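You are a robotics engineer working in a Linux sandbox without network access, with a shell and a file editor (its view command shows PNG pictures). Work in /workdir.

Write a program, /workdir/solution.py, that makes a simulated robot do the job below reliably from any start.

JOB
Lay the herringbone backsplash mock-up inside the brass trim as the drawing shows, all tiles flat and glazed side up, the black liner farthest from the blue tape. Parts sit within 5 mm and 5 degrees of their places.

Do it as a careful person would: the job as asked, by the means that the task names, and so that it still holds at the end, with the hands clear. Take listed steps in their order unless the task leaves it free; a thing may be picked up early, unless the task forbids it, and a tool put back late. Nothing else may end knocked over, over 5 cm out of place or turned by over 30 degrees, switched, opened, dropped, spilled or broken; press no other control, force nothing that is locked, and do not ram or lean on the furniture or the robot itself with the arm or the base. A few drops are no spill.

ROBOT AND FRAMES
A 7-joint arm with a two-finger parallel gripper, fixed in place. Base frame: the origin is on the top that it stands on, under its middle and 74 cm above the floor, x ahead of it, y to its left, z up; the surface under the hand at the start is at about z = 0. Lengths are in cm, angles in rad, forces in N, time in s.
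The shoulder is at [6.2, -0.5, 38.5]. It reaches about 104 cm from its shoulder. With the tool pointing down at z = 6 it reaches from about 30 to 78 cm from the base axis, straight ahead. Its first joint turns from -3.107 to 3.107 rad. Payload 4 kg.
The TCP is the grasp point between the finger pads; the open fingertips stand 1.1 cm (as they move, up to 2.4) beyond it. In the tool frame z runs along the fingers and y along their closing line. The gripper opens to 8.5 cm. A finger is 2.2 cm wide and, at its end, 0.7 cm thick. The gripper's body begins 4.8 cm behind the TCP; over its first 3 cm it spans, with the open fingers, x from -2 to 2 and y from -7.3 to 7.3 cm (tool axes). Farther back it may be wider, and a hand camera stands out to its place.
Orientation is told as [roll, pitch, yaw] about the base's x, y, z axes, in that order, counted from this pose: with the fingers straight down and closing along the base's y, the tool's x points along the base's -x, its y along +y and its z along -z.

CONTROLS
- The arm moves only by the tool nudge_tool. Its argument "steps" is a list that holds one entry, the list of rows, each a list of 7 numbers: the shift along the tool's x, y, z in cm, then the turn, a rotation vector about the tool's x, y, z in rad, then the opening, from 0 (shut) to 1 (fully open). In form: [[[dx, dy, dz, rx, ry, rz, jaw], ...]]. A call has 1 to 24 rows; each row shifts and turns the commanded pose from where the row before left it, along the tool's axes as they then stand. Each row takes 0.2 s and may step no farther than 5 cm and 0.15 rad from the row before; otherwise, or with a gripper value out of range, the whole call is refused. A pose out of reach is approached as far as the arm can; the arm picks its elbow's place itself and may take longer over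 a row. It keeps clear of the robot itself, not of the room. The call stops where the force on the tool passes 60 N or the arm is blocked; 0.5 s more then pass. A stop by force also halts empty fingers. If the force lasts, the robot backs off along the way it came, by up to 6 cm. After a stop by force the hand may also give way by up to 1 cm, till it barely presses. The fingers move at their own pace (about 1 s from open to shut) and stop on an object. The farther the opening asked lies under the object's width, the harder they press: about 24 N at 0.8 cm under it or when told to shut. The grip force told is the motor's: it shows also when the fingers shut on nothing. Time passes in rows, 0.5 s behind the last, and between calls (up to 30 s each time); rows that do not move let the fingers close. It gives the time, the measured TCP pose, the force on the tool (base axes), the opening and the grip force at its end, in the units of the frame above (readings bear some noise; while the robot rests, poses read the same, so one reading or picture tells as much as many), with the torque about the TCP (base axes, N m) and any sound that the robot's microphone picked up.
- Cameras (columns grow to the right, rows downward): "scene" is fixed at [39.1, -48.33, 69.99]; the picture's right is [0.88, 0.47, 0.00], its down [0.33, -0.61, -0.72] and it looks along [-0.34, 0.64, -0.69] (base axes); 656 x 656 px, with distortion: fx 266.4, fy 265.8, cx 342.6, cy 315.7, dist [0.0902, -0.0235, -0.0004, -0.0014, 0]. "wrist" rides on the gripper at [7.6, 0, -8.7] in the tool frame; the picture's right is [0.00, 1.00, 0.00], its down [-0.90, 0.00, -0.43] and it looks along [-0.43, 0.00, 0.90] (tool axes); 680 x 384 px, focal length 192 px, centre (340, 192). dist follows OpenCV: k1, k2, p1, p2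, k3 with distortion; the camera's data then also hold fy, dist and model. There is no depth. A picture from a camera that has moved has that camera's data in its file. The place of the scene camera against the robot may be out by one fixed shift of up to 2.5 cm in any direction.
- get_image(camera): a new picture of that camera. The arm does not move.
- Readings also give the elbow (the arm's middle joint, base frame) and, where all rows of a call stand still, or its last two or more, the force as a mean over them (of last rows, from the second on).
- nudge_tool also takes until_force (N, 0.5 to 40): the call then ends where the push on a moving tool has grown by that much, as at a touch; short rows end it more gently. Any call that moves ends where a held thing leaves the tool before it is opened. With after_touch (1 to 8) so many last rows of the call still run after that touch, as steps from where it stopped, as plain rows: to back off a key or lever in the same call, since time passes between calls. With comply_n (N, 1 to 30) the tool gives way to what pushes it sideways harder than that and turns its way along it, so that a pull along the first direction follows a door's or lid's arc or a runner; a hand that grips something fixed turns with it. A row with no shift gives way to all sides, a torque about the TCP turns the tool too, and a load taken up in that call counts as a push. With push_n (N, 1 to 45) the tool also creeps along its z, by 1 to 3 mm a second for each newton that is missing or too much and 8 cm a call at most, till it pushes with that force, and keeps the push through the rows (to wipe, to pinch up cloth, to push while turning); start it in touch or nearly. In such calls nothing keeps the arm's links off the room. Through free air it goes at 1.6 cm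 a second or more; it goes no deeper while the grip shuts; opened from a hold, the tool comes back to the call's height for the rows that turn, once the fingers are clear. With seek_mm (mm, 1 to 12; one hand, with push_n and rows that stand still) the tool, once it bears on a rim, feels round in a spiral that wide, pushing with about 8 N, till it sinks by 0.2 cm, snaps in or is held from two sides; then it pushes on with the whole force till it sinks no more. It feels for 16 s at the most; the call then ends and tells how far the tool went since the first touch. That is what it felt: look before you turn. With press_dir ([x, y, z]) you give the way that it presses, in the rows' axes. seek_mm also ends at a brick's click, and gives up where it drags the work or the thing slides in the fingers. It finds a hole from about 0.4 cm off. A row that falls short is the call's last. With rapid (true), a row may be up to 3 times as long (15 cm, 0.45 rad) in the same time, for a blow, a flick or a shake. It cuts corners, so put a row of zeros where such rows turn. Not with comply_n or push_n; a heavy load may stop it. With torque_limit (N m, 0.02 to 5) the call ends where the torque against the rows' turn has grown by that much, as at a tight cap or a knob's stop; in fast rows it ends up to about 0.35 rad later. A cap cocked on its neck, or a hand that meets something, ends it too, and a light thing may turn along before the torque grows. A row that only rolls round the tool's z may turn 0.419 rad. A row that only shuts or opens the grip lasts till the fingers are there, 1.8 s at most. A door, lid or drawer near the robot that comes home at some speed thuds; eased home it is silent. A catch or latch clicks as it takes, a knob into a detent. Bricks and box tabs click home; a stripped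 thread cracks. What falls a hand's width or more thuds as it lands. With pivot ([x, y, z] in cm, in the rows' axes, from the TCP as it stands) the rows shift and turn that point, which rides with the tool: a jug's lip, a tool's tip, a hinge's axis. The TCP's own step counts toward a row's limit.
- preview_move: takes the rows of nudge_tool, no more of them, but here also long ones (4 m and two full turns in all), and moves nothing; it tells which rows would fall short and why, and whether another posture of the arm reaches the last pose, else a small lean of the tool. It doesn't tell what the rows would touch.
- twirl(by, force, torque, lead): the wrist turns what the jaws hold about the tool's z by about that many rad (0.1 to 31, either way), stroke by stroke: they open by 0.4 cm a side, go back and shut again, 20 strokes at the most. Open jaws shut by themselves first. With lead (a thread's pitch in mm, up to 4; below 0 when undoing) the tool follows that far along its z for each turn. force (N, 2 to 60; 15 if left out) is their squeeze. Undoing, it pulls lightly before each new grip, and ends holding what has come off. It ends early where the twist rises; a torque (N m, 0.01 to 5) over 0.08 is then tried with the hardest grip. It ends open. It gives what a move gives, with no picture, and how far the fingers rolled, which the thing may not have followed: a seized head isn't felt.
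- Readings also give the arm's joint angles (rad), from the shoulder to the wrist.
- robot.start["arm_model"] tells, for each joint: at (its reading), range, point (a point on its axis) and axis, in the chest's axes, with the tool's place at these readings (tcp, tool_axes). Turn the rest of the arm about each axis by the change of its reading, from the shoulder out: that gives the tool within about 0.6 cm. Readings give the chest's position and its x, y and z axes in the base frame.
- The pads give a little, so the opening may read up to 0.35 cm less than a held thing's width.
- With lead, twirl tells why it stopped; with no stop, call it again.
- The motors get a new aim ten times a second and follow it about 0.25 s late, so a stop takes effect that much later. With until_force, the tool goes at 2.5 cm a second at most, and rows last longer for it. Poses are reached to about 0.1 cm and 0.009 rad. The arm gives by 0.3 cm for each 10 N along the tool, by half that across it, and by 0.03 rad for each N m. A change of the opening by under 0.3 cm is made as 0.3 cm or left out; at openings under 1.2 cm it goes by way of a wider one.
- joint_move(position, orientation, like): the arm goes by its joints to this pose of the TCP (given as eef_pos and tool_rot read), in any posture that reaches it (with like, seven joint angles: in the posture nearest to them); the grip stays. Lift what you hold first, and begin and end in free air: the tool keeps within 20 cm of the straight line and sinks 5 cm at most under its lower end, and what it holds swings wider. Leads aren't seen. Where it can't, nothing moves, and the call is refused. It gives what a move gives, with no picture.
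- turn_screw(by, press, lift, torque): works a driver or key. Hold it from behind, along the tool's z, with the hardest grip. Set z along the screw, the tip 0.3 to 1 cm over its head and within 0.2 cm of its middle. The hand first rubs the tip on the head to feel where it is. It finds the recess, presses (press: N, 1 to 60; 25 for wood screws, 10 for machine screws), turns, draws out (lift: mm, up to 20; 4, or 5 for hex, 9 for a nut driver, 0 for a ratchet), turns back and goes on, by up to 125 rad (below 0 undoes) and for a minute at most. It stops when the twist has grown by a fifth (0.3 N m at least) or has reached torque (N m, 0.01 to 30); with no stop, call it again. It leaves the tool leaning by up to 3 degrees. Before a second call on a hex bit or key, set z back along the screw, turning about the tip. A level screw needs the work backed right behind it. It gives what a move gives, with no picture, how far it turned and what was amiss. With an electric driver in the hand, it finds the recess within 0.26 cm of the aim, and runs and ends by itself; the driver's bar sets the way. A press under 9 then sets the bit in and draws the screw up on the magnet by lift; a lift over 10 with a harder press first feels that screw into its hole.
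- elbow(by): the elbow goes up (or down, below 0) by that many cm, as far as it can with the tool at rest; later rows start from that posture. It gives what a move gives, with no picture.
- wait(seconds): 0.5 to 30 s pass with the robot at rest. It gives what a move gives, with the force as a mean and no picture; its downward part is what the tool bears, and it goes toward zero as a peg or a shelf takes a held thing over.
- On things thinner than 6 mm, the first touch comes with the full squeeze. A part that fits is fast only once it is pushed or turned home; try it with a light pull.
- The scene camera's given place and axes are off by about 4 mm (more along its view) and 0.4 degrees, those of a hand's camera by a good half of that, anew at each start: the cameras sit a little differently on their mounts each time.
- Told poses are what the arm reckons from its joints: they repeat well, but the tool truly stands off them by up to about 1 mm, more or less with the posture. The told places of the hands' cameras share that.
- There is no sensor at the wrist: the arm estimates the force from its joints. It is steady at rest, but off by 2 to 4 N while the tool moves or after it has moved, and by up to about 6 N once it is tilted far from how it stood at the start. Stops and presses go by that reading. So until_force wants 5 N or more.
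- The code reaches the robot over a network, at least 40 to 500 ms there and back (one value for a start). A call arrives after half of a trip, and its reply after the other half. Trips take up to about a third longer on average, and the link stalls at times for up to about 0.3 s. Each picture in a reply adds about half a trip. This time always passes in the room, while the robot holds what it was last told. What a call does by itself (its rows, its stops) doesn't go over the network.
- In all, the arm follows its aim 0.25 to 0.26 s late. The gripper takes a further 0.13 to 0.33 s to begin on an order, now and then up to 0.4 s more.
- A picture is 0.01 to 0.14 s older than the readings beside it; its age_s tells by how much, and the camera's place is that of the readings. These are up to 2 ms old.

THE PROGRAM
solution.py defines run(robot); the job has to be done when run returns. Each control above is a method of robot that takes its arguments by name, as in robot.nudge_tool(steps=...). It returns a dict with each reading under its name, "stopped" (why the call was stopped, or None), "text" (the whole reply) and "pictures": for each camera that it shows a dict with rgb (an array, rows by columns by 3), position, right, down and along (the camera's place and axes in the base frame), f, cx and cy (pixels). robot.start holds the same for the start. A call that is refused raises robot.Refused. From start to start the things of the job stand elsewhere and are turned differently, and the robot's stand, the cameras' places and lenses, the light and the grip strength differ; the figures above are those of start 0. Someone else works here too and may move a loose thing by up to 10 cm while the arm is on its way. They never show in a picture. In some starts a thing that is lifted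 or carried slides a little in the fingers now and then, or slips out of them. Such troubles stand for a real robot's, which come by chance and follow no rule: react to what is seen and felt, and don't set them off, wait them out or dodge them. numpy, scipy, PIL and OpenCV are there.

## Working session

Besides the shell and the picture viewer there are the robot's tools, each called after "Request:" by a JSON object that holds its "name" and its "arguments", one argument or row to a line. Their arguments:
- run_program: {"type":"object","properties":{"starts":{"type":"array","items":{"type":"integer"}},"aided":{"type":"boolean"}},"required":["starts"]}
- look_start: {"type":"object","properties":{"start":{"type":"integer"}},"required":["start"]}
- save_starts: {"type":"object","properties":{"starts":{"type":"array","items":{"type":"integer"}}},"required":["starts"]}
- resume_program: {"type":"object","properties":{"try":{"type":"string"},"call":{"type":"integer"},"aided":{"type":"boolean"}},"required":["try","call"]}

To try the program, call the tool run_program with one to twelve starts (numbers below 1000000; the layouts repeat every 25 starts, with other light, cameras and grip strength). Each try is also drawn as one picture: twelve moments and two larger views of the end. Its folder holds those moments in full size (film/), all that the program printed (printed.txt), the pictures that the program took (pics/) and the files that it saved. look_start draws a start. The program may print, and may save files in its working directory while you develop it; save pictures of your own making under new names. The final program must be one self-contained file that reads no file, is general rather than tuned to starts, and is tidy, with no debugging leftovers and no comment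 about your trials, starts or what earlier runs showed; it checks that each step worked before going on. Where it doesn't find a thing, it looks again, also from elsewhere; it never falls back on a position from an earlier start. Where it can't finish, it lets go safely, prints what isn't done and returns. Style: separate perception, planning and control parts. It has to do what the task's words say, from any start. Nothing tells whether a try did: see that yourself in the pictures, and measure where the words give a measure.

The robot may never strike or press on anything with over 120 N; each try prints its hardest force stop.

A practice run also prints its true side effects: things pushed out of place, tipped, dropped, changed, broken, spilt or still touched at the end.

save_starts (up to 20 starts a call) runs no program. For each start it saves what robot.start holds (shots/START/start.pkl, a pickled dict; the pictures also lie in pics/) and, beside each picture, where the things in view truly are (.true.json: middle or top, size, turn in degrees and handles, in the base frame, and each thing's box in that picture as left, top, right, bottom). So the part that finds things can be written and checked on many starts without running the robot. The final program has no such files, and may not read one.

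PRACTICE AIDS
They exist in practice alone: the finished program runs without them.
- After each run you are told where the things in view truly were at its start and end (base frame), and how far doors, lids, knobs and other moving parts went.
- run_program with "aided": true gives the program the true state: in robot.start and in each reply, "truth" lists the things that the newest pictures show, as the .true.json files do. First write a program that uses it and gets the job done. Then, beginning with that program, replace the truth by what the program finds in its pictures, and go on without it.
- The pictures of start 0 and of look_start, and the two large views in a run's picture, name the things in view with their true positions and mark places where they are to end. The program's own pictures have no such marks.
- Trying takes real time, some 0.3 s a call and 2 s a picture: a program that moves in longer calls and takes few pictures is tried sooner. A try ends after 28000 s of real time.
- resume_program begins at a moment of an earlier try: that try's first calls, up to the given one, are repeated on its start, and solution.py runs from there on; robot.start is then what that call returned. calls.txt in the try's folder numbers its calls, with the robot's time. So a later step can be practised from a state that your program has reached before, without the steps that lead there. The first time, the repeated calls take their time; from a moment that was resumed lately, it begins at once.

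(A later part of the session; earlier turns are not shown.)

Request:
{"name": "run_program", "arguments": {
  "starts": [512,516,518,519,520,521,523]
}}

```text
start 512: the program ran to its end; ended at 965 s after 559 calls; force stops 0; side effects: none; picture: runs/039_start512/film.png
truly, at the start (base frame, cm): long tile middle [30.0, 10.7, 0.6], turned 131.0 degrees; long tile middle [67.8, 0.0, 0.6], turned 63.0 degrees; long tile middle [44.0, 0.5, 0.6], turned -16.0 degrees; long tile middle [46.9, 23.2, 0.6], turned 41.0 degrees; long tile middle [2.1, -29.3, 0.6], turned -55.0 degrees; long tile middle [-6.9, -35.1, 0.6], turned -26.0 degrees; long tile middle [11.3, -43.8, 0.6], turned -136.0 degrees; long tile middle [11.7, -60.0, 0.6], turned -42.0 degrees; square tile middle [34.3, 19.4, 0.6], turned 150.0 degrees; square tile middle [49.7, 13.7, 0.6], turned -97.0 degrees; square tile middle [-13.1, -49.5, 0.6], turned 14.0 degrees; square tile middle [1.6, -48.7, 0.6], turned -104.0 degrees; pencil liner middle [33.3, -7.9, 1.0], turned -36.0 degrees; filler spreader middle [80.3, -14.1, 0.8], turned -115.0 degrees
truly, at the end (base frame, cm): long tile middle [22.0, -18.2, 1.9], turned 45.0 degrees; long tile middle [22.1, -25.6, 1.9], turned -135.0 degrees; long tile middle [22.0, -10.9, 1.9], turned 45.0 degrees; long tile middle [22.0, -33.1, 1.9], turned -134.0 degrees; long tile middle [29.4, -22.0, 1.9], turned -46.0 degrees; long tile middle [14.8, -21.9, 1.9], turned -45.0 degrees; long tile middle [29.3, -14.6, 1.9], turned -45.0 degrees; long tile middle [14.8, -29.3, 1.9], turned -45.0 degrees; square tile middle [9.3, -23.7, 1.9], turned -45.0 degrees; square tile middle [34.8, -20.1, 1.9], turned -136.0 degrees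; square tile middle [27.5, -27.5, 1.9], turned 45.0 degrees; square tile middle [16.6, -16.4, 1.9], turned -45.0 degrees; pencil liner middle [30.0, -30.0, 2.3], turned -135.0 degrees; tile drawing middle [38.4, -46.9, 13.3], turned -135.0 degrees

start 516: the program ran to its end; ended at 897 s after 573 calls; force stops 0; side effects: none; picture: runs/039_start516/film.png
truly, at the start (base frame, cm): long tile middle [35.5, 2.5, 0.6], turned -41.0 degrees; long tile middle [18.7, 16.5, 0.6], turned -119.0 degrees; long tile middle [52.5, -9.6, 0.6], turned -33.0 degrees; long tile middle [39.5, 14.5, 0.6], turned -43.0 degrees; long tile middle [-16.2, -16.7, 0.6], turned -152.0 degrees; long tile middle [-5.0, -31.9, 0.6], turned 27.0 degrees; long tile middle [13.1, -41.8, 0.6], turned 151.0 degrees; long tile middle [-0.7, -44.0, 0.6], turned -46.0 degrees; square tile middle [53.2, 24.9, 0.6], turned 55.0 degrees; square tile middle [55.7, 4.3, 0.6], turned -155.0 degrees; square tile middle [-14.7, -41.0, 0.6], turned -70.0 degrees; square tile middle [-11.5, -55.6, 0.6], turned 85.0 degrees; pencil liner middle [34.5, -8.7, 1.0], turned -54.0 degrees
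truly, at the end (base frame, cm): long tile middle [22.0, -10.9, 1.9], turned 45.0 degrees; long tile middle [22.0, -33.0, 1.9], turned 45.0 degrees; long tile middle [22.1, -18.3, 1.9], turned -135.0 degrees; long tile middle [22.1, -25.6, 1.9], turned -135.0 degrees; long tile middle [14.8, -29.2, 1.9], turned -45.0 degrees; long tile middle [14.8, -21.9, 1.9], turned 135.0 degrees; long tile middle [29.3, -14.5, 1.9], turned 135.0 degrees; long tile middle [29.4, -22.0, 1.9], turned -45.0 degrees; square tile middle [34.8, -20.1, 1.9], turned -45.0 degrees; square tile middle [9.3, -23.8, 1.9], turned 45.0 degrees; square tile middle [16.7, -16.5, 1.9], turned 45.0 degrees; square tile middle [27.6, -27.5, 1.9], turned 135.0 degrees; pencil liner middle [30.0, -29.9, 2.3], turned -135.0 degrees; tile drawing middle [41.8, -46.5, 13.3], turned -143.0 degrees

start 518: the program ran to its end; ended at 820 s after 567 calls; force stops 0; side effects: none; picture: runs/039_start518/film.png
truly, at the start (base frame, cm): long tile middle [29.4, 16.1, 0.6], turned 116.0 degrees; long tile middle [61.7, 19.5, 0.6], turned 102.0 degrees; long tile middle [46.6, -3.9, 0.6], turned -45.0 degrees; long tile middle [48.1, 6.4, 0.6], turned -53.0 degrees; long tile middle [-1.5, -20.4, 0.6], turned -66.0 degrees; long tile middle [-20.1, -30.2, 0.6], turned -128.0 degrees; long tile middle [14.6, -35.8, 0.6], turned 163.0 degrees; long tile middle [7.1, -48.6, 0.6], turned -32.0 degrees; square tile middle [43.4, 30.3, 0.6], turned 114.0 degrees; square tile middle [62.1, 0.9, 0.6], turned 99.0 degrees; square tile middle [-10.5, -49.2, 0.6], turned -103.0 degrees; square tile middle [-8.6, -34.0, 0.6], turned -25.0 degrees; pencil liner middle [30.9, 1.7, 1.0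], turned 134.0 degrees; tile drawing middle [51.6, -36.3, 13.3], turned -123.0 degrees
truly, at the end (base frame, cm): long tile middle [25.4, -22.2, 1.9], turned -135.0 degrees; long tile middle [25.5, -29.5, 1.9], turned -135.0 degrees; long tile middle [25.5, -7.5, 1.9], turned 45.0 degrees; long tile middle [25.5, -14.8, 1.9], turned 45.0 degrees; long tile middle [32.8, -11.1, 1.9], turned -45.0 degrees; long tile middle [32.8, -18.6, 1.9], turned -45.0 degrees; long tile middle [18.1, -25.9, 1.9], turned 135.0 degrees; long tile middle [18.1, -18.5, 1.9], turned -45.0 degrees; square tile middle [38.2, -16.8, 1.9], turned 45.0 degrees; square tile middle [12.7, -20.3, 1.9], turned -45.0 degrees; square tile middle [31.0, -24.1, 1.9], turned -45.0 degrees; square tile middle [20.0, -13.1, 1.9], turned 135.0 degrees; pencil liner middle [33.5, -26.5, 2.3], turned -135.0 degrees; tile drawing middle [51.6, -36.3, 13.3], turned -123.0 degrees

start 519: the program ran to its end; ended at 917 s after 544 calls; force stops 0; side effects: none; picture: runs/039_start519/film.png
truly, at the start (base frame, cm): long tile middle [58.2, 14.3, 0.6], turned -28.0 degrees; long tile middle [51.2, 24.5, 0.6], turned -129.0 degrees; long tile middle [69.6, 7.1, 0.6], turned 161.0 degrees; long tile middle [68.9, 25.1, 0.6], turned 49.0 degrees; long tile middle [-12.0, -31.9, 0.6], turned -137.0 degrees; long tile middle [17.0, -19.4, 0.6], turned 127.0 degrees; long tile middle [28.6, -32.8, 0.6], turned -13.0 degrees; long tile middle [24.4, -45.8, 0.6], turned 5.0 degrees; square tile middle [61.2, 34.3, 0.6], turned 62.0 degrees; square tile middle [78.8, 21.3, 0.6], turned -27.0 degrees; square tile middle [-5.6, -23.2, 0.6], turned -28.0 degrees; square tile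 middle [11.6, -30.8, 0.6], turned -48.0 degrees; pencil liner middle [44.8, 9.4, 1.0], turned -38.0 degrees
truly, at the end (base frame, cm): long tile middle [36.1, 3.1, 1.9], turned 45.0 degrees; long tile middle [36.1, -4.2, 1.9], turned -135.0 degrees; long tile middle [36.0, -11.6, 1.9], turned -135.0 degrees; long tile middle [36.0, -18.9, 1.9], turned 45.0 degrees; long tile middle [43.4, -8.0, 1.9], turned -45.0 degrees; long tile middle [43.4, -0.6, 1.9], turned 134.0 degrees; long tile middle [28.7, -15.2, 1.9], turned -45.0 degrees; long tile middle [28.8, -7.9, 1.9], turned -45.0 degrees; square tile middle [23.3, -9.7, 1.9], turned 45.0 degrees; square tile middle [48.9, -6.0, 1.9], turned -46.0 degrees; square tile middle [41.6, -13.5, 1.9], turned 45.0 degrees; square tile middle [30.6, -2.4, 1.9], turned 45.0 degrees; pencil liner middle [44.1, -15.9, 2.3], turned 45.0 degrees; tile drawing middle [58.4, -28.5, 13.3], turned -138.0 degrees

start 520: the program ran to its end; ended at 750 s after 529 calls; force stops 0; side effects: none; picture: runs/039_start520/film.png
truly, at the start (base frame, cm): long tile middle [33.6, 2.1, 0.6], turned -39.0 degrees; long tile middle [42.6, 6.1, 0.6], turned -48.0 degrees; long tile middle [42.1, -6.9, 0.6], turned -46.0 degrees; long tile middle [55.6, -7.1, 0.6], turned -15.0 degrees; long tile middle [-4.1, -33.1, 0.6], turned -43.0 degrees; long tile middle [-9.5, -41.1, 0.6], turned -51.0 degrees; long tile middle [8.2, -40.1, 0.6], turned -17.0 degrees; long tile middle [-22.2, -43.4, 0.6], turned 61.0 degrees; square tile middle [56.4, 7.4, 0.6], turned 99.0 degrees; square tile middle [28.5, 17.6, 0.6], turned -80.0 degrees; square tile middle [-15.5, -52.9, 0.6], turned 117.0 degrees; square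 tile middle [-6.5, -63.0, 0.6], turned 38.0 degrees; pencil liner middle [34.5, -9.9, 1.0], turned -43.0 degrees; tile drawing middle [43.9, -42.2, 13.3], turned -128.0 degrees
truly, at the end (base frame, cm): long tile middle [22.1, -18.2, 1.9], turned -135.0 degrees; long tile middle [22.1, -25.5, 1.9], turned -135.0 degrees; long tile middle [22.0, -10.9, 1.9], turned 45.0 degrees; long tile middle [22.0, -32.9, 1.9], turned -135.0 degrees; long tile middle [14.8, -21.9, 1.9], turned -45.0 degrees; long tile middle [29.4, -21.9, 1.9], turned -45.0 degrees; long tile middle [29.3, -14.6, 1.9], turned -45.0 degrees; long tile middle [14.7, -29.1, 1.9], turned 135.0 degrees; square tile middle [34.8, -20.0, 1.9], turned 45.0 degrees; square tile middle [9.3, -23.7, 1.9], turned 135.0 degrees; square tile middle [16.6, -16.4, 1.9], turned -135.0 degrees; square tile middle [27.5, -27.4, 1.9], turned 135.0 degrees; pencil liner middle [30.0, -30.0, 2.3], turned -135.0 degrees; tile drawing middle [43.9, -42.2, 13.3], turned -128.0 degrees

start 521: the program ran to its end; ended at 944 s after 586 calls; force stops 0; side effects: none; picture: runs/039_start521/film.png
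truly, at the start (base frame, cm): long tile middle [31.6, 6.1, 0.6], turned -58.0 degrees; long tile middle [24.0, 19.8, 0.6], turned -26.0 degrees; long tile middle [55.7, 17.0, 0.6], turned 124.0 degrees; long tile middle [61.1, -8.6, 0.6], turned 46.0 degrees; long tile middle [-0.8, -24.1, 0.6], turned -75.0 degrees; long tile middle [-7.4, -35.9, 0.6], turned -57.0 degrees; long tile middle [14.7, -44.4, 0.6], turned 148.0 degrees; long tile middle [4.0, -52.7, 0.6], turned -49.0 degrees; square tile middle [45.3, -18.1, 0.6], turned 12.0 degrees; square tile middle [51.6, 2.8, 0.6], turned 89.0 degrees; square tile middle [-13.1, -26.7, 0.6], turned 145.0 degrees; square tile middle [-12.6, -51.7, 0.6], turned 150.0 degrees; pencil liner middle [31.4, -4.9, 1.0], turned -39.0 degrees; tile drawing middle [54.6, -37.7, 13.3], turned -140.0 degrees; filler spreader middle [80.3, -14.0, 0.8], turned -115.0 degrees
truly, at the end (base frame, cm): long tile middle [22.0, -10.9, 1.9], turned 45.0 degrees; long tile middle [22.0, -25.5, 1.9], turned -135.0 degrees; long tile middle [22.0, -33.0, 1.9], turned 45.0 degrees; long tile middle [22.0, -18.2, 1.9], turned -135.0 degrees; long tile middle [14.8, -29.2, 1.9], turned -45.0 degrees; long tile middle [14.7, -21.9, 1.9], turned -45.0 degrees; long tile middle [29.4, -14.6, 1.9], turned 135.0 degrees; long tile middle [29.4, -21.9, 1.9], turned -45.0 degrees; square tile middle [9.3, -23.8, 1.9], turned -135.0 degrees; square tile middle [34.9, -20.1, 1.9], turned 45.0 degrees; square tile middle [16.6, -16.4, 1.9], turned -135.0 degrees; square tile middle [27.4, -27.4, 1.9], turned -135.0 degrees; pencil liner middle [29.9, -29.9, 2.3], turned -135.0 degrees; tile drawing middle [54.6, -37.7, 13.3], turned -140.0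 degrees

start 523: the program ran to its end; ended at 1338 s after 802 calls; force stops 0; side effects: none; picture: runs/039_start523/film.png
truly, at the start (base frame, cm): long tile middle [22.9, 26.6, 0.6], turned -1.0 degrees; long tile middle [9.5, 24.7, 0.6], turned 133.0 degrees; long tile middle [40.3, 25.3, 0.6], turned 14.0 degrees; long tile middle [43.1, 38.9, 0.6], turned 102.0 degrees; long tile middle [16.1, -19.7, 0.6], turned 16.0 degrees; long tile middle [22.3, -51.2, 0.6], turned -5.0 degrees; long tile middle [41.5, -45.0, 0.6], turned -153.0 degrees; long tile middle [42.8, -23.3, 0.6], turned -100.0 degrees; square tile middle [14.3, 34.9, 0.6], turned -104.0 degrees; square tile middle [32.8, 35.0, 0.6], turned -147.0 degrees; square tile middle [14.8, -39.6, 0.6], turned 144.0 degrees; square tile middle [32.8, -21.5, 0.6], turned -7.0 degrees; pencil liner middle [32.0, 19.2, 1.0], turned 0.0 degrees; tile drawing middle [64.5, 4.5, 13.3], turned -94.0 degrees
truly, at the end (base frame, cm): long tile middle [23.3, 7.7, 1.9], turned 90.0 degrees; long tile middle [38.8, -7.8, 1.9], turned -90.0 degrees; long tile middle [28.5, 2.4, 1.9], turned 90.0 degrees; long tile middle [33.7, -2.7, 1.9], turned -90.0 degrees; long tile middle [31.0, 10.2, 1.9], turned 0.0 degrees; long tile middle [36.3, 5.0, 1.9], turned 0.0 degrees; long tile middle [25.9, -5.3, 1.9], turned 180.0 degrees; long tile middle [31.1, -10.5, 1.9], turned 0.0 degrees; square tile middle [38.8, 10.2, 1.9], turned -180.0 degrees; square tile middle [23.3, -10.5, 1.9], turned 180.0 degrees; square tile middle [38.9, -0.1, 1.9], turned -180.0 degrees; square tile middle [23.3, -0.1, 1.9], turned 90.0 degrees; pencil liner middle [42.4, 0.1, 2.3], turned -90.0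 degrees; tile drawing middle [64.5, 4.5, 13.3], turned -94.0 degrees
```

```bash
cd /workdir && cat dev/brief.sh && dev/brief.sh 039 200; cat dev/endpic.py
```

```text
#!/bin/bash
# very brief story: only troubles, shoves, and the last inspection
for d in /workdir/runs/$1*; do echo "== $(basename $d) $(cat $d/printed.txt | head -5)"
grep -E '^>(shove|set_aside)|^!(fetch|settle|set_aside|find_again)|^!pick.*gripped|=located|STOP|SOUND|Error' $d/log.txt | tail -n +2 | sed -E 's/the force on the tool changed.*/force/; s/; the commanded.*//; s/ F \[.*STOP/ STOP/; s/^>shove ([a-z-]*)<[^>]*> (\[[^]]*\]).*/shove \1 \2/; s/Setback//; s/stopped in row/row/' | cut -c1-${2:-110} | uniq -c | sed 's/^ *1 //; s/^ *//' | paste -sd';' | fold -w 4000
grep '=inspected' $d/log.txt | tail -1; done
== 039_start512 
shove green-long [-3.63, 4.01, -0.0];shove green-long [0.18, 0.1, 0.0];shove white-square [-3.61, 4.17, -0.0];>set_aside;shove green-long [-1.26, 1.56, -0.0];shove white-long [-1.26, 1.62, -0.0];shove white-long [0.08, 0.13, -0.0];shove green-square [-1.4, 1.31, 0.0];shove green-long [0.08, 0.15, -0.0];shove green-long [-0.17, 0.09, 0.0];#533 nudge t910 17 [36.31, -23.47, 5.63] STOP row 15: force;#539 nudge t921 14 [23.6, -36.18, 5.62] STOP row 11: force
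=inspected -0.16,-0.23 -0.14,-0.15 -0.20,-0.14 0.12,-0.11! -0.09,-0.10 0.02,-0.14 -0.10,-0.03 -0.10,-0.02 -0.11,-0.06 0.03,-0.01 0.01,0.05 0.13,0.11 -0.06,0.04
== 039_start516 
shove green-long [-3.78, 4.29, -0.0];shove green-long [0.14, 0.13, 0.0];shove white-square [-3.35, 3.96, -0.0];shove white-square [0.15, 0.08, 0.0];shove green-long [-1.22, 1.6, -0.0];shove white-long [-1.41, 1.73, -0.0];shove green-square [-1.52, 1.4, 0.0];shove white-long [0.08, 0.16, -0.0];shove white-long [-0.19, 0.1, 0.0];>set_aside;#553 nudge t855 14 [36.56, -23.65, 5.66] STOP row 10: force;#559 nudge t864 14 [23.77, -36.41, 5.68] STOP row 11: force
=inspected -0.14,-0.19 -0.10,-0.02 -0.17,-0.13 -0.14,-0.01 -0.09,-0.04 -0.02,-0.07 -0.11,-0.06 -0.12,0.03 -0.08,0.02 -0.02,-0.02 -0.04,0.05 0.08,0.06 -0.07,0.01
== 039_start518 
shove green-square [-2.91, 2.76, 0.0];shove white-long [-2.09, 2.06, 0.0];shove white-square [-4.46, 4.01, 0.0];shove white-square [-0.12, -0.23, 0.0];shove green-long [-3.18, 3.21, -0.0];shove green-long [-1.42, 1.34, 0.0];#284 joint t434  [34.9, -3.14, 7.11] STOP the held thing left the tool;!fetch ('a part slipped out of the fingers');=located True green-long<35.38 -2.94 3.22|-4.6 6.9 -0.8>;2 >set_aside;shove green-square [-0.19, -0.1, 0.0];#547 nudge t782 14 [26.95, -32.9, 5.68] STOP row 11: force;#553 nudge t790 14 [39.81, -20.26, 5.66] STOP row 10: force
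=inspected 0.13,-0.12 0.18,-0.05 0.09,-0.13 0.07,-0.09 -0.02,-0.17 -0.02,-0.09 0.15,-0.05 0.15,0.03 0.11,0.02 0.07,-0.01 -0.09,-0.06 0.05,0.08 0.06,0.04
== 039_start519 
shove green-square [-3.68, 3.33, 0.0];shove white-long [-1.42, 1.46, -0.0];shove green-long [0.08, 0.08, 0.0];shove green-long [-0.15, 0.08, 0.0];shove green-long [-0.18, 0.09, 0.0];shove white-square [-0.21, -0.11, 0.0];shove white-long [-0.16, -0.12, 0.0];2 >set_aside;#524 nudge t872 14 [37.7, -22.35, 5.68] STOP row 9: force;#530 nudge t882 14 [50.43, -9.57, 5.71] STOP row 10: force
=inspected 0.09,-0.14 0.16,-0.09 0.05,-0.12 0.01,-0.08 -0.07,-0.12 -0.04,-0.08 0.12,-0.06 0.13,-0.02 0.09,0.01 0.06,-0.01 -0.10,-0.05 -0.09,0.01 0.07,-0.00
== 039_start520 
shove green-long [-3.74, 4.2, -0.0];shove white-square [-3.56, 4.27, -0.0];shove green-long [-1.38, 1.65, -0.0];shove white-long [-1.41, 1.61, -0.0];shove white-long [0.11, 0.13, -0.0];shove green-square [-1.61, 1.46, 0.0];shove green-square [-0.15, 0.08, 0.0];shove white-long [0.16, 0.17, -0.0];shove green-long [-0.1, 0.14, -0.0];#509 nudge t711 21 [36.41, -23.68, 5.64] STOP row 15: force;#515 nudge t720 15 [23.67, -36.39, 5.61] STOP row 10: force
=inspected -0.15,-0.18 -0.13,-0.13 -0.20,-0.13 -0.14,-0.10 -0.10,-0.16 -0.03,-0.16 -0.17,-0.05 -0.16,-0.02 -0.13,-0.10 -0.03,-0.12 -0.08,-0.05 0.02,-0.05 -0.09,0.06
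== 039_start521 
shove green-long [-3.57, 4.18, -0.0];shove green-long [0.2, 0.19, 0.0];shove white-square [-3.53, 4.31, -0.0];shove white-square [0.2, -0.11, 0.0];shove white-square [0.18, 0.1, 0.0];shove green-long [-1.18, 1.61, -0.0];shove white-long [-1.24, 1.69, -0.0];shove white-long [0.17, 0.09, 0.0];shove green-square [-1.35, 1.44, -0.0];shove green-long [0.2, 0.11, 0.0];>set_aside;shove white-long [0.11, 0.11, -0.0];shove white-square [-0.09, 0.16, -0.0];#566 nudge t901 14 [36.31, -23.77, 5.68] STOP row 11: force;#572 nudge t910 14 [23.57, -36.44, 5.68] STOP row 10: force
=inspected -0.18,-0.18 -0.09,-0.13 -0.19,-0.08 -0.12,-0.12 -0.05,-0.14 0.03,-0.11 -0.14,0.04 -0.10,0.03 -0.05,-0.08 -0.00,-0.03 0.07,-0.08 0.17,0.04 0.01,-0.00
== 039_start523 
shove green-square [-4.93, -0.38, 0.0];shove green-square [0.07, -0.29, 0.0];shove white-long [-4.62, -0.32, 0.0];shove white-long [0.05, -0.18, 0.0];shove white-square [-7.59, -0.45, 0.0];shove white-square [0.07, -0.25, 0.0];shove green-long [-6.04, 0.05, -0.0];#260 nudge t460 15 [31.83, 7.95, 3.8] STOP row 9: force;shove white-square [0.0, -0.24, 0.0];shove green-long [-0.0, 0.49, 0.0];#290 nudge t524 3 [27.58, 1.0, 3.98] STOP row 3: force;shove green-long [-4.07, 0.2, -0.0];#303 nudge t544 12 [31.96, 7.56, 3.49] STOP row 6: force;shove green-long [-0.0, 0.53, 0.0];#316 nudge t566 4 [27.6, 1.48, 4.32] STOP row 4: force;shove green-long [-4.08, 0.19, -0.0];#329 nudge t587 12 [31.98, 7.53, 3.51] STOP row 6: force;shove green-long [-0.0, 0.46, 0.0];#342 nudge t613 3 [27.68, 1.0, 3.93] STOP row 3: force;shove green-long [-4.09, 0.22, -0.0];#355 nudge t634 12 [31.98, 7.5, 3.52] STOP row 6: force;shove green-long [-0.0, 0.52, 0.0];#368 nudge t655 4 [27.65, 1.46, 4.33] STOP row 4: force;shove green-long [-4.05, 0.22, -0.0];#381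 nudge t675 12 [31.95, 7.52, 3.49] STOP row 6: force;shove green-long [-0.0, 0.51, 0.0];#394 nudge t697 4 [27.73, 1.01, 3.98] STOP row 4: force;!settle ('a part does not go home');>set_aside;shove green-long [-5.94, -0.14, 0.0];shove green-long [-2.06, -0.05, 0.0];>set_aside;shove green-long [-0.18, -0.05, 0.0];>set_aside;shove white-long [-0.05, -0.16, 0.0];shove green-square [-0.34, -0.09, 0.0];#782 nudge t1294 14 [42.43, 9.04, 5.68] STOP row 11: force;#788 nudge t1304 14 [42.54, -8.94, 5.67] STOP row 11: force
=inspected 0.15,-0.16 0.19,-0.08 0.16,-0.11 0.12,-0.15 0.03,-0.15 0.13,-0.07 0.13,-0.05 0.12,-0.00 0.10,0.01 0.08,0.01 0.06,-0.14 -0.00,-0.06 -0.06,0.02
from lib import *
ims=[]
for run in sys.argv[1:]:
    V,_=runviews(run); vs=[v for v,i in V.values()]; board=list(V.values())[-1][1]['board']
    a=np.arange(-16,16,0.1);X,Y=np.meshgrid(a,-a[20:-20])
    b=np.nan_to_num(median_colours(vs[-4:],apply(board,np.stack([X,Y,X*0+1.2],-1)))).clip(0,255).astype(np.uint8)
    for v in vs[6:12]:
        f=find_drawing(v)
        if f: break
    d=v.sample(v.project(apply(f[0],np.stack([X*1.15,Y*1.15-1.5,X*0],-1)))).clip(0,255).astype(np.uint8)
    ims+=[np.vstack([d,b])]
save('a',grid(ims,min(len(ims),4)))
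```

```bash
cd /workdir/dev && python3 endpic.py 039_start512 039_start516 039_start518 039_start519 039_start520 039_start521 039_start523; cat short.sh; grep -n "" ../runs/039_start523/log.txt | sed -n '/shove green-long/,+400p' | grep -vE 'image' | head -110 | cut -c1-190
```

```text
#!/bin/bash
# short.sh run [from line] [count]
grep -n -v '^  #\|   fit\|=register\|^>check_load\|^>confirm\|^>refresh\|^=seen\|^>reach_down\|^>look_at\|^>let_go\|^>approach\|^>locate\|^>measure\|^>settle\|^!pick\|^!approach\|^!lay' runs/$1/log.txt | awk -F: -v a=${2:-0} '$1>=a' | cut -c1-150 | head -${3:-60}
517:>shove green-long<29.56 7.64 2.56|-3.7 -0.1 90.1> [-6.04, 0.05, -0.0] to <27.34 7.70 3.72|0.0 5.7 0.1> o6.0
518:  #255 nudge t448 2 [41.5, 3.77, 11.51] F [-2.0, 0.0, 2.0] o 6.00 j -0.0 0.1 0.3 1.4  
519:  #256 joint t454  [34.02, 7.58, 9.46] F [0.0, 0.0, 1.0] o 6.00 j -0.0 -0.0 0.3 -0.2  
520:  #257 nudge t455 2 [33.93, 7.6, 6.19] F [-2.0, 1.0, 1.0] o 6.00 j -0.0 -0.0 0.2 -0.2  
521:>arm_error
522:  #258 pic 69
523:=register <0.00 -0.07 0.00|0.0 0.0 -0.1>
524:>reach_down green-long<29.56 7.64 2.56|-3.7 -0.1 90.1> <33.90 7.64 3.72|0.0 5.7 0.0>
525:  #259 nudge t458 1 [33.88, 7.7, 3.73] F [-0.0, 1.0, 2.0] o 6.00 j -0.0 -0.0 0.1 -0.2  
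526:  #260 nudge t460 15 [31.83, 7.95, 3.8] F [1.0, 2.0, 2.0] o 5.96 j -0.0 -0.0 -0.0 -0.2 STOP stopped in row 9: the force on the tool changed by as much as was asked; the commanded pose no
527:  #261 nudge t462 4 [32.6, 7.79, 9.85] F [-2.0, 0.0, 1.0] o 6.00 j -0.0 -0.0 0.2 -0.2  
528:>measure green-long<28.06 7.65 2.56|-3.7 -0.1 90.1>
529:  #262 nudge t464 2 [32.65, 7.8, 9.8] F [-0.0, -1.0, 0.0] o 8.49 j -0.0 -0.0 0.2 -0.2  
530:  #263 joint t466  [27.03, 14.74, 11.49] F [0.0, 0.0, 1.0] o 8.49 j 0.0 -0.0 0.1 -0.6  
531:  #264 pic 70
532:=register <0.08 0.00 0.00|0.0 0.0 -0.1>
533:  #265 nudge t467 2 [27.04, 14.73, 11.48] F [0.0, 0.0, 1.0] o 8.49 j 0.0 -0.0 0.1 -0.6  
534:  #266 joint t472  [28.02, 11.63, 11.48] F [0.0, 1.0, -1.0] o 8.49 j -0.0 0.1 0.1 -2.1  
535:  #267 pic 71
536:=register <-0.02 -0.00 0.00|0.0 0.0 0.0>
537:   fit <-0.22 0.49 0.01|0.3 -1.2 10.4> 0.95
538:   fit <0.02 -0.02 0.00|0.0 0.0 0.2> 0.89
539:=measured <-7.46 -4.50 1.20|0.0 0.0 -169.2>
540:>nudge white-square<23.40 -0.04 2.45|0.0 0.0 90.0> [0.0, -0.24, 0.0] to <23.99 3.32 4.06|0.0 14.3 0.1> o0.0
541:>shove white-square<23.40 -0.04 2.45|0.0 0.0 90.0> [0.0, -0.24, 0.0] to <23.99 3.32 4.06|0.0 14.3 0.1> o0.0
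542:  #268 nudge t476 2 [28.02, 11.63, 11.47] F [0.0, 1.0, -1.0] o 0.00 j -0.0 0.1 0.1 -2.1  
543:  #269 joint t478  [35.17, 15.47, 9.51] F [0.0, -0.0, 1.0] o 0.00 j 0.0 -0.0 0.2 -2.0  
544:  #270 joint t484  [38.2, 7.25, 9.47] F [-0.0, -1.0, 1.0] o 0.00 j -0.0 0.0 0.2 -0.2  
545:  #271 joint t485  [23.91, 4.05, 9.53] F [1.0, -0.0, 2.0] o 0.00 j -0.1 0.0 0.2 -0.2  
546:  #272 nudge t487 2 [23.98, 4.06, 6.52] F [0.0, 0.0, 3.0] o 0.00 j -0.1 0.0 0.1 -0.2  
547:>arm_error
548:  #273 pic 72
549:=register <-0.08 -0.10 0.00|0.0 0.0 -0.0>
550:>reach_down white-square<23.40 -0.04 2.45|0.0 0.0 90.0> <23.89 4.14 4.06|0.0 14.3 0.1>
551:  #274 nudge t489 1 [23.91, 4.13, 4.08] F [-0.0, -0.0, 2.0] o 0.00 j -0.0 0.0 0.0 -0.2  
552:  #275 nudge t490 3 [23.89, 3.5, 4.12] F [0.0, 4.0, 1.0] o 0.00 j -0.0 0.0 0.0 -0.2  
553:  #276 nudge t492 4 [25.39, 3.81, 9.9] F [-1.0, 0.0, 1.0] o 0.00 j -0.1 0.0 0.3 -0.2  
554:>measure white-square<23.40 -0.28 2.45|0.0 0.0 90.0>
555:  #277 nudge t494 2 [25.32, 3.8, 9.89] F [-0.0, 0.0, 2.0] o 8.51 j -0.1 0.0 0.3 -0.2  
556:  #278 joint t498  [31.14, 8.95, 11.46] F [-1.0, -2.0, 0.0] o 8.51 j 0.0 -0.1 0.1 -1.1  
557:  #279 pic 73
558:=register <-0.01 -0.04 0.00|0.0 0.0 -0.0>
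559:  #280 nudge t500 2 [31.13, 8.94, 11.45] F [-1.0, -2.0, 0.0] o 8.51 j 0.0 -0.1 0.1 -1.1  
560:  #281 joint t504  [30.82, 2.16, 11.48] F [-1.0, 0.0, 2.0] o 8.51 j 0.0 -0.0 0.1 -2.4  
561:  #282 pic 74
562:=register <0.03 -0.01 0.00|0.0 0.0 0.0>
563:   fit <0.12 -0.02 0.13|-1.3 -0.3 0.1> 0.85
564:   fit <-0.01 0.03 0.00|0.0 0.0 -0.1> 0.85
565:=measured <0.16 -8.70 1.20|0.0 0.0 179.9>
566:>nudge green-long<27.59 7.46 2.45|0.0 0.0 100.9> [-0.0, 0.49, 0.0] to <27.84 1.75 3.96|0.0 5.7 0.1> o0.0
567:>shove green-long<27.59 7.46 2.45|0.0 0.0 100.9> [-0.0, 0.49, 0.0] to <27.84 1.75 3.96|0.0 5.7 0.1> o0.0
568:  #283 nudge t508 2 [30.83, 2.17, 11.47] F [-1.0, 0.0, 2.0] o 0.00 j 0.0 -0.0 0.1 -2.4  
569:  #284 joint t509  [38.84, 2.89, 9.43] F [-1.0, 0.0, 1.0] o 0.00 j 0.0 -0.1 0.2 -2.4  
570:  #285 joint t517  [39.0, 0.6, 9.48] F [-1.0, 1.0, 2.0] o 0.00 j -0.0 0.1 0.2 -0.1  
571:  #286 joint t519  [27.8, 0.37, 9.46] F [-0.0, 1.0, 2.0] o 0.00 j -0.0 0.1 0.1 -0.1  
572:  #287 nudge t520 2 [27.81, 0.36, 6.43] F [-1.0, 0.0, 1.0] o 0.00 j 0.0 0.1 -0.1 -0.1  
573:>arm_error
574:  #288 pic 75
575:=register <-0.10 -0.17 0.00|0.0 0.0 -0.0>
576:>reach_down green-long<27.59 7.46 2.45|0.0 0.0 100.9> <27.67 0.48 3.96|0.0 5.7 0.1>
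577:  #289 nudge t522 1 [27.69, 0.43, 3.94] F [0.0, 0.0, 3.0] o 0.00 j 0.0 0.1 -0.1 -0.1  
578:  #290 nudge t524 3 [27.58, 1.0, 3.98] F [-1.0, -2.0, 2.0] o 0.00 j 0.0 0.0 -0.1 -0.1 STOP stopped in row 3: the force on the tool changed by as much as was asked; the commanded pose now
579:  #291 nudge t525 4 [28.29, 0.67, 9.97] F [-0.0, -0.0, 0.0] o 0.00 j -0.0 0.1 0.1 -0.1  
580:>measure green-long<27.59 7.10 2.45|0.0 0.0 100.9>
581:  #292 nudge t527 2 [28.26, 0.68, 9.9] F [0.0, -0.0, 1.0] o 4.37 j -0.0 0.1 0.1 -0.1  
582:  #293 joint t530  [28.72, 10.59, 11.5] F [-1.0, -1.0, 2.0] o 8.49 j 0.0 -0.0 0.1 -1.0  
583:  #294 pic 76
584:=register <0.00 -0.07 0.00|0.0 0.0 -0.1>
585:  #295 nudge t532 2 [28.72, 10.58, 11.5] F [-1.0, -1.0, 2.0] o 8.49 j 0.0 -0.0 0.1 -1.0  
586:  #296 joint t534  [24.3, 18.7, 11.48] F [-1.0, -1.0, 1.0] o 8.49 j 0.0 0.0 0.1 -0.6  
587:  #297 pic 77
588:=register <0.24 -0.04 0.00|0.0 0.0 -0.1>
589:   fit <0.36 -0.01 -0.09|-1.7 -0.4 -0.3> 1.00
590:   fit <0.04 -0.06 0.00|0.0 0.0 0.4> 0.95
591:=measured <-7.50 -4.50 1.20|0.0 0.0 -169.2>
592:>nudge green-long<27.58 7.50 2.45|0.0 0.0 100.9> [-4.07, 0.2, -0.0] to <27.34 7.70 3.44|0.0 5.7 0.1> o6.0
593:>shove green-long<27.58 7.50 2.45|0.0 0.0 100.9> [-4.07, 0.2, -0.0] to <27.34 7.70 3.44|0.0 5.7 0.1> o6.0
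594:  #298 nudge t537 2 [24.31, 18.68, 11.49] F [-1.0, -1.0, 1.0] o 6.00 j 0.0 0.0 0.1 -0.6  
595:  #299 joint t539  [32.87, 7.5, 9.45] F [-1.0, 1.0, 1.0] o 6.00 j -0.0 0.0 0.2 -0.3  
596:  #300 nudge t540 2 [32.8, 7.52, 5.91] F [0.0, -1.0, 1.0] o 6.00 j -0.0 0.0 0.1 -0.3  
597:>arm_error
598:  #301 pic 78
599:=register <0.01 -0.08 0.00|0.0 0.0 -0.1>
600:>reach_down green-long<27.58 7.50 2.45|0.0 0.0 100.9> <32.77 7.50 3.44|0.0 5.7 0.0>
601:  #302 nudge t542 1 [32.75, 7.55, 3.39] F [-1.0, -0.0, 2.0] o 6.00 j -0.0 0.0 0.1 -0.3  
602:  #303 nudge t544 12 [31.96, 7.56, 3.49] F [1.0, 0.0, 0.0] o 6.00 j -0.0 0.0 0.0 -0.3 STOP stopped in row 6: the force on the tool changed by as much as was asked; the commanded pose now
603:  #304 nudge t546 4 [32.9, 7.46, 9.49] F [-2.0, 0.0, 1.0] o 6.00 j -0.0 0.0 0.2 -0.3  
604:>measure green-long<28.19 7.47 2.45|0.0 0.0 100.9>
605:  #305 nudge t547 2 [32.87, 7.45, 9.43] F [-2.0, -0.0, 0.0] o 8.49 j -0.0 0.0 0.2 -0.3  
606:  #306 joint t550  [29.33, 10.89, 11.47] F [-0.0, 0.0, 3.0] o 8.49 j 0.0 -0.1 0.1 -0.9  
607:  #307 pic 79
608:=register <0.01 -0.07 0.00|0.0 0.0 -0.1>
609:  #308 nudge t552 2 [29.34, 10.9, 11.47] F [-1.0, 0.0, 3.0] o 8.49 j 0.0 -0.1 0.1 -0.9  
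610:  #309 joint t554  [25.0, 19.11, 11.5] F [0.0, -2.0, 2.0] o 8.49 j -0.0 0.1 0.1 -0.7  
611:  #310 pic 80
612:=register <0.22 -0.01 0.00|0.0 0.0 -0.1>
613:   fit <0.07 0.65 -0.11|-1.4 -0.7 -0.6> 1.00
614:   fit <0.01 -0.06 0.00|0.0 0.0 0.3> 0.61
615:=measured <-7.42 -4.54 1.09|-1.4 -0.7 -169.8>
616:>nudge green-long<27.54 7.42 2.35|-1.4 -0.7 100.3> [-0.0, 0.53, 0.0] to <27.79 2.10 4.27|0.0 5.7 0.1> o0.0
617:>shove green-long<27.54 7.42 2.35|-1.4 -0.7 100.3> [-0.0, 0.53, 0.0] to <27.79 2.10 4.27|0.0 5.7 0.1> o0.0
618:  #311 nudge t558 2 [24.97, 19.08, 11.5] F [1.0, -1.0, 2.0] o 0.00 j -0.0 0.1 0.1 -0.7  
619:  #312 joint t560  [27.78, 0.69, 9.51] F [1.0, 2.0, 1.0] o 0.00 j -0.0 0.0 0.1 -0.0  
620:  #313 nudge t562 2 [27.73, 0.66, 6.78] F [-1.0, -0.0, 1.0] o 0.00 j 0.0 0.0 -0.0 -0.0  
621:>arm_error
622:  #314 pic 81
623:=register <-0.10 -0.16 0.00|0.0 0.0 0.0>
624:>reach_down green-long<27.54 7.42 2.35|-1.4 -0.7 100.3> <27.63 0.80 4.27|0.0 5.7 0.1>
625:  #315 nudge t564 1 [27.62, 0.76, 4.29] F [0.0, 0.0, 2.0] o 0.00 j 0.0 0.0 -0.1 -0.0  
626:  #316 nudge t566 4 [27.6, 1.48, 4.32] F [0.0, -3.0, 1.0] o 0.00 j 0.0 -0.0 -0.1 -0.1 STOP stopped in row 4: the force on the tool changed by as much as was asked; the commanded pose now
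```

View /workdir/view/a.png

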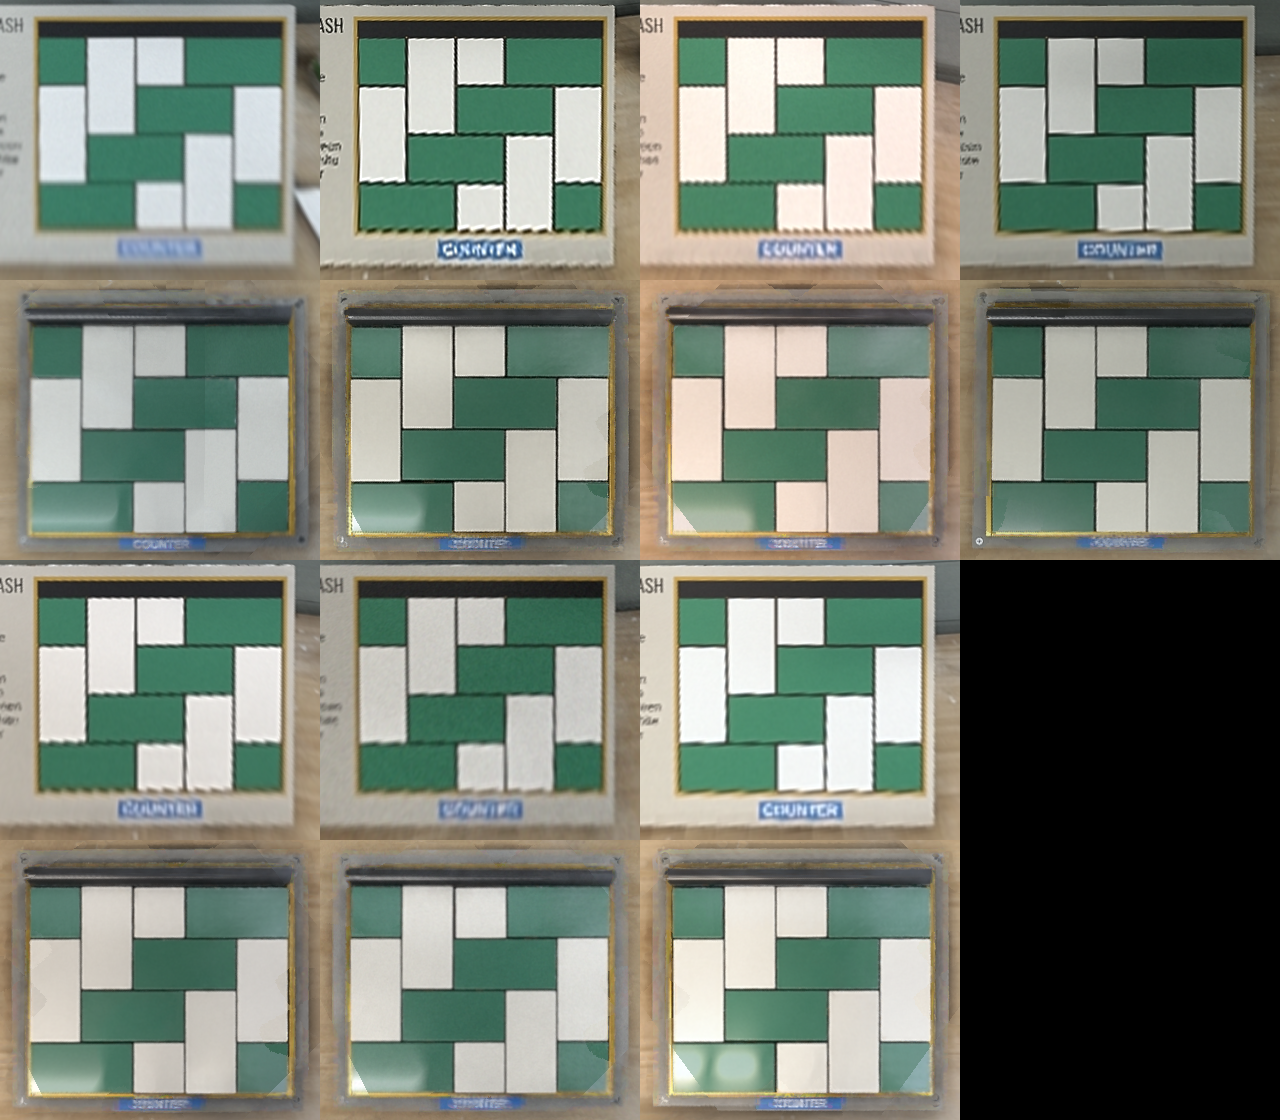

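```bash
cd /workdir && sed -n '425,517p' runs/039_start523/log.txt | cut -c1-170; cat dev/pv.py
```

```text
   fit <0.26 0.10 0.07|0.1 0.6 0.2> 0.90
   fit <-0.01 0.04 0.00|0.0 0.0 -0.1> 0.81
=measured <-0.22 -8.71 1.20|0.0 0.0 -179.8>
>nudge white-square<23.39 0.22 2.45|0.0 0.0 90.3> [0.07, -0.25, 0.0] to <24.05 3.57 4.06|0.0 14.3 0.1> o0.0
>shove white-square<23.39 0.22 2.45|0.0 0.0 90.3> [0.07, -0.25, 0.0] to <24.05 3.57 4.06|0.0 14.3 0.1> o0.0
  #211 nudge t378 2 [30.56, -1.03, 11.46] F [-1.0, 1.0, 2.0] o 0.00 j -0.0 0.1 0.1 1.5  
  #212 joint t380  [39.02, -1.33, 9.45] F [0.0, -0.0, 1.0] o 0.00 j -0.0 0.0 0.2 1.6  
  #213 joint t386  [38.11, 7.72, 9.46] F [-1.0, 0.0, 2.0] o 0.00 j 0.0 -0.0 0.2 -0.2  
  #214 joint t387  [23.88, 4.32, 9.48] F [-1.0, 1.0, 2.0] o 0.00 j -0.1 -0.0 0.2 -0.1  
  #215 nudge t388 2 [23.93, 4.33, 6.52] F [-1.0, -0.0, 2.0] o 0.00 j -0.0 -0.0 0.1 -0.1  
>arm_error
  #216 pic 58
=register <-0.07 -0.13 0.00|0.0 0.0 0.0>
>reach_down white-square<23.39 0.22 2.45|0.0 0.0 90.3> <23.84 4.40 4.06|0.0 14.3 0.1>
  #217 nudge t391 1 [23.86, 4.4, 4.06] F [-0.0, -0.0, 2.0] o 0.00 j -0.0 -0.0 0.0 -0.1  
  #218 nudge t392 3 [23.87, 3.63, 4.12] F [1.0, 2.0, 2.0] o 0.00 j -0.0 -0.0 0.0 -0.1  
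  #219 nudge t394 4 [25.27, 4.01, 9.89] F [0.0, -0.0, 1.0] o 0.00 j -0.0 -0.0 0.3 -0.1  
>measure white-square<23.46 -0.03 2.45|0.0 0.0 90.3>
  #220 nudge t396 2 [25.27, 4.02, 9.92] F [-2.0, 0.0, 1.0] o 8.51 j -0.0 -0.0 0.3 -0.1  
  #221 joint t398  [38.38, 6.75, 9.45] F [-1.0, 0.0, 2.0] o 8.51 j 0.0 -0.0 0.2 -0.2  
  #222 joint t402  [38.97, 1.31, 9.45] F [-1.0, -0.0, 0.0] o 8.51 j 0.0 -0.1 0.2 -1.5  
  #223 joint t404  [30.43, 1.05, 11.57] F [-1.0, -0.0, 0.0] o 8.51 j 0.0 -0.1 0.1 -1.5  
  #224 pic 59
=register <0.00 -0.03 0.00|0.0 0.0 0.0>
  #225 nudge t406 2 [30.44, 1.04, 11.54] F [-1.0, -0.0, 0.0] o 8.51 j 0.0 -0.1 0.1 -1.5  
  #226 joint t408  [31.2, 9.17, 11.48] F [-1.0, -0.0, 0.0] o 8.51 j -0.0 0.0 0.1 -1.2  
  #227 pic 60
=register <-0.00 -0.03 0.00|0.0 0.0 -0.0>
   fit <-0.01 0.06 0.02|-0.9 0.6 -0.1> 0.90
   fit <-0.01 -0.00 0.00|0.0 0.0 -0.1> 0.90
=measured <0.04 -8.69 1.20|0.0 0.0 179.9>
>fetch slot green-long<-7.70 -8.58 1.20|0.0 0.0 0.0>
>pick green-long<40.33 25.27 1.20|0.0 0.0 14.0>
>approach green-long<40.33 25.27 1.20|0.0 0.0 14.0>
  #228 nudge t411 2 [31.19, 9.16, 11.49] F [-1.0, -1.0, 0.0] o 6.51 j -0.0 0.0 0.1 -1.2  
  #229 joint t414  [40.31, 25.27, 9.49] F [-0.0, -0.0, 1.0] o 6.51 j -0.0 0.0 0.4 -0.4  
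  #230 nudge t415 2 [40.34, 25.26, 9.4] F [-1.0, 1.0, 1.0] o 6.51 j -0.0 0.0 0.4 -0.4  
  #231 pic 61
>refresh
=seen 2
=approach green-long<40.25 25.28 1.20|0.0 0.0 13.9> grip<40.25 25.28 2.37|0.0 0.0 13.9> o6.5 True
  #232 nudge t417 2 [40.25, 25.31, 4.41] F [-2.0, 1.0, 1.0] o 6.51 j -0.0 -0.0 0.3 -0.4  
  #233 pic 62
>confirm green-long<40.25 25.28 1.20|0.0 0.0 13.9> 
   fit <-0.05 -0.00 0.00|0.0 0.0 -0.2> 1.00
>reach_down green-long<40.19 25.27 1.20|0.0 0.0 13.8> <40.19 25.27 2.37|0.0 0.0 13.8>
  #234 nudge t419 1 [40.21, 25.29, 2.39] F [-0.0, -0.0, 2.0] o 6.51 j -0.0 -0.0 0.3 -0.4  
  #235 pic 63
>confirm green-long<40.19 25.27 1.20|0.0 0.0 13.8> 
   fit <-0.03 0.00 0.00|0.0 0.0 0.1> 1.00
  #236 nudge t422 1 [40.21, 25.29, 2.39] F [-1.0, -0.0, 2.0] o 5.13 j -0.0 -0.0 0.3 -0.4  
  #237 pic 64
   fit <-0.01 -0.02 0.00|0.0 0.0 -0.0> 1.00
=held <-0.08 0.02 1.16|0.0 0.1 0.0>
>lay slot green-long<-7.70 -8.58 1.20|0.0 0.0 0.0>
  #238 nudge t423 2 [40.18, 25.22, 7.05] F [1.0, -1.0, 0.0] o 5.13 j -0.0 -0.0 0.4 -0.4  
  #239 joint t427  [35.97, 15.84, 7.07] F [-0.0, -0.0, 0.0] o 5.13 j -0.0 0.1 0.2 0.4  
  #240 joint t430  [29.86, 8.28, 7.03] F [0.0, 0.0, -1.0] o 5.13 j 0.0 0.1 -0.1 1.2  
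  #241 nudge t431 2 [29.97, 8.3, 5.57] F [-0.0, -0.0, 2.0] o 5.13 j 0.0 0.1 -0.2 1.2  
>check_load
  #242 pic 65
   fit <0.06 0.00 -0.44|0.0 0.5 -0.0> 0.81
   fit <0.10 0.01 -0.44|0.0 0.8 -0.0> 1.00
=register <0.19 -0.00 0.00|0.0 0.0 -0.0>
=held <0.03 0.02 1.60|0.0 -0.8 0.1> on board <-8.50 -2.06 2.75|-0.0 0.7 -179.9>
  #243 nudge t433 5 [29.96, 8.05, 4.95] F [-2.0, 0.0, 1.0] o 5.13 j 0.0 0.1 -0.2 1.2  
>check_load
  #244 pic 66
   fit <-0.01 0.00 -0.01|0.0 0.0 -0.0> 1.00
   fit <-0.01 0.00 -0.01|0.0 0.0 -0.0> 1.00
=register <0.20 -0.00 0.00|0.0 0.0 -0.0>
=held <0.03 0.02 1.60|0.0 -0.8 0.1> on board <-8.23 -2.05 2.10|0.1 0.2 -179.9>
  #245 nudge t435 4 [29.5, 7.49, 4.96] F [-1.0, -2.0, 0.0] o 5.13 j 0.0 0.1 -0.2 1.2  
  #246 nudge t437 4 [29.48, 7.53, 4.16] F [-2.0, 0.0, 2.0] o 5.13 j 0.0 0.1 -0.2 1.2  
>let_go
  #247 nudge t438 1 [29.49, 7.53, 4.17] F [-2.0, 0.0, 2.0] o 6.00 j 0.0 0.1 -0.2 1.2  
  #248 nudge t440 2 [29.44, 7.42, 10.23] F [-1.0, -1.0, 1.0] o 6.00 j -0.0 0.1 -0.0 1.2  
>settle slot green-long<-7.70 -8.58 1.20|0.0 0.0 0.0>
>measure green-long<29.51 7.75 2.45|0.0 0.0 90.1>
  #249 nudge t441 2 [29.46, 7.44, 10.19] F [-1.0, -1.0, 2.0] o 8.49 j -0.0 0.1 -0.0 1.2  
  #250 joint t442  [29.55, 6.72, 11.46] F [-1.0, 0.0, 0.0] o 8.49 j -0.0 0.1 0.1 1.2  
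  #251 pic 67
=register <0.08 -0.03 0.00|0.0 0.0 -0.0>
  #252 nudge t444 2 [29.54, 6.72, 11.46] F [-1.0, 0.0, 0.0] o 8.49 j -0.0 0.1 0.1 1.2  
  #253 joint t446  [41.53, 3.75, 11.5] F [-2.0, 0.0, 2.0] o 8.49 j -0.0 0.1 0.3 1.4  
  #254 pic 68
=register <0.05 -0.07 0.00|0.0 0.0 0.0>
   fit <-0.11 -0.04 0.10|-3.7 -0.1 0.1> 1.00
   fit <-0.00 -0.04 0.00|0.0 0.0 0.1> 0.66
=measured <-7.64 -2.53 1.30|-3.7 -0.1 -179.9>
>push_home slot green-long<-7.70 -8.58 1.20|0.0 0.0 0.0>
>nudge green-long<29.56 7.64 2.56|-3.7 -0.1 90.1> [-6.04, 0.05, -0.0] to <27.34 7.70 3.72|0.0 5.7 0.1> o6.0
>shove green-long<29.56 7.64 2.56|-3.7 -0.1 90.1> [-6.04, 0.05, -0.0] to <27.34 7.70 3.72|0.0 5.7 0.1> o6.0
# pv.py run:pic ... : show pictures (cropped to the upper part, 2 per row)
from lib import *
ims=[]
for a in sys.argv[1:]:
    r,n=a.split(':');f=wfiles(r)[int(n)]
    im=load(f)['rgb'];cv2.putText(im,a[-8:],(5,15),0,.5,(255,255,0),1);ims.append(im[:300])
save('a',grid(ims,2))
```

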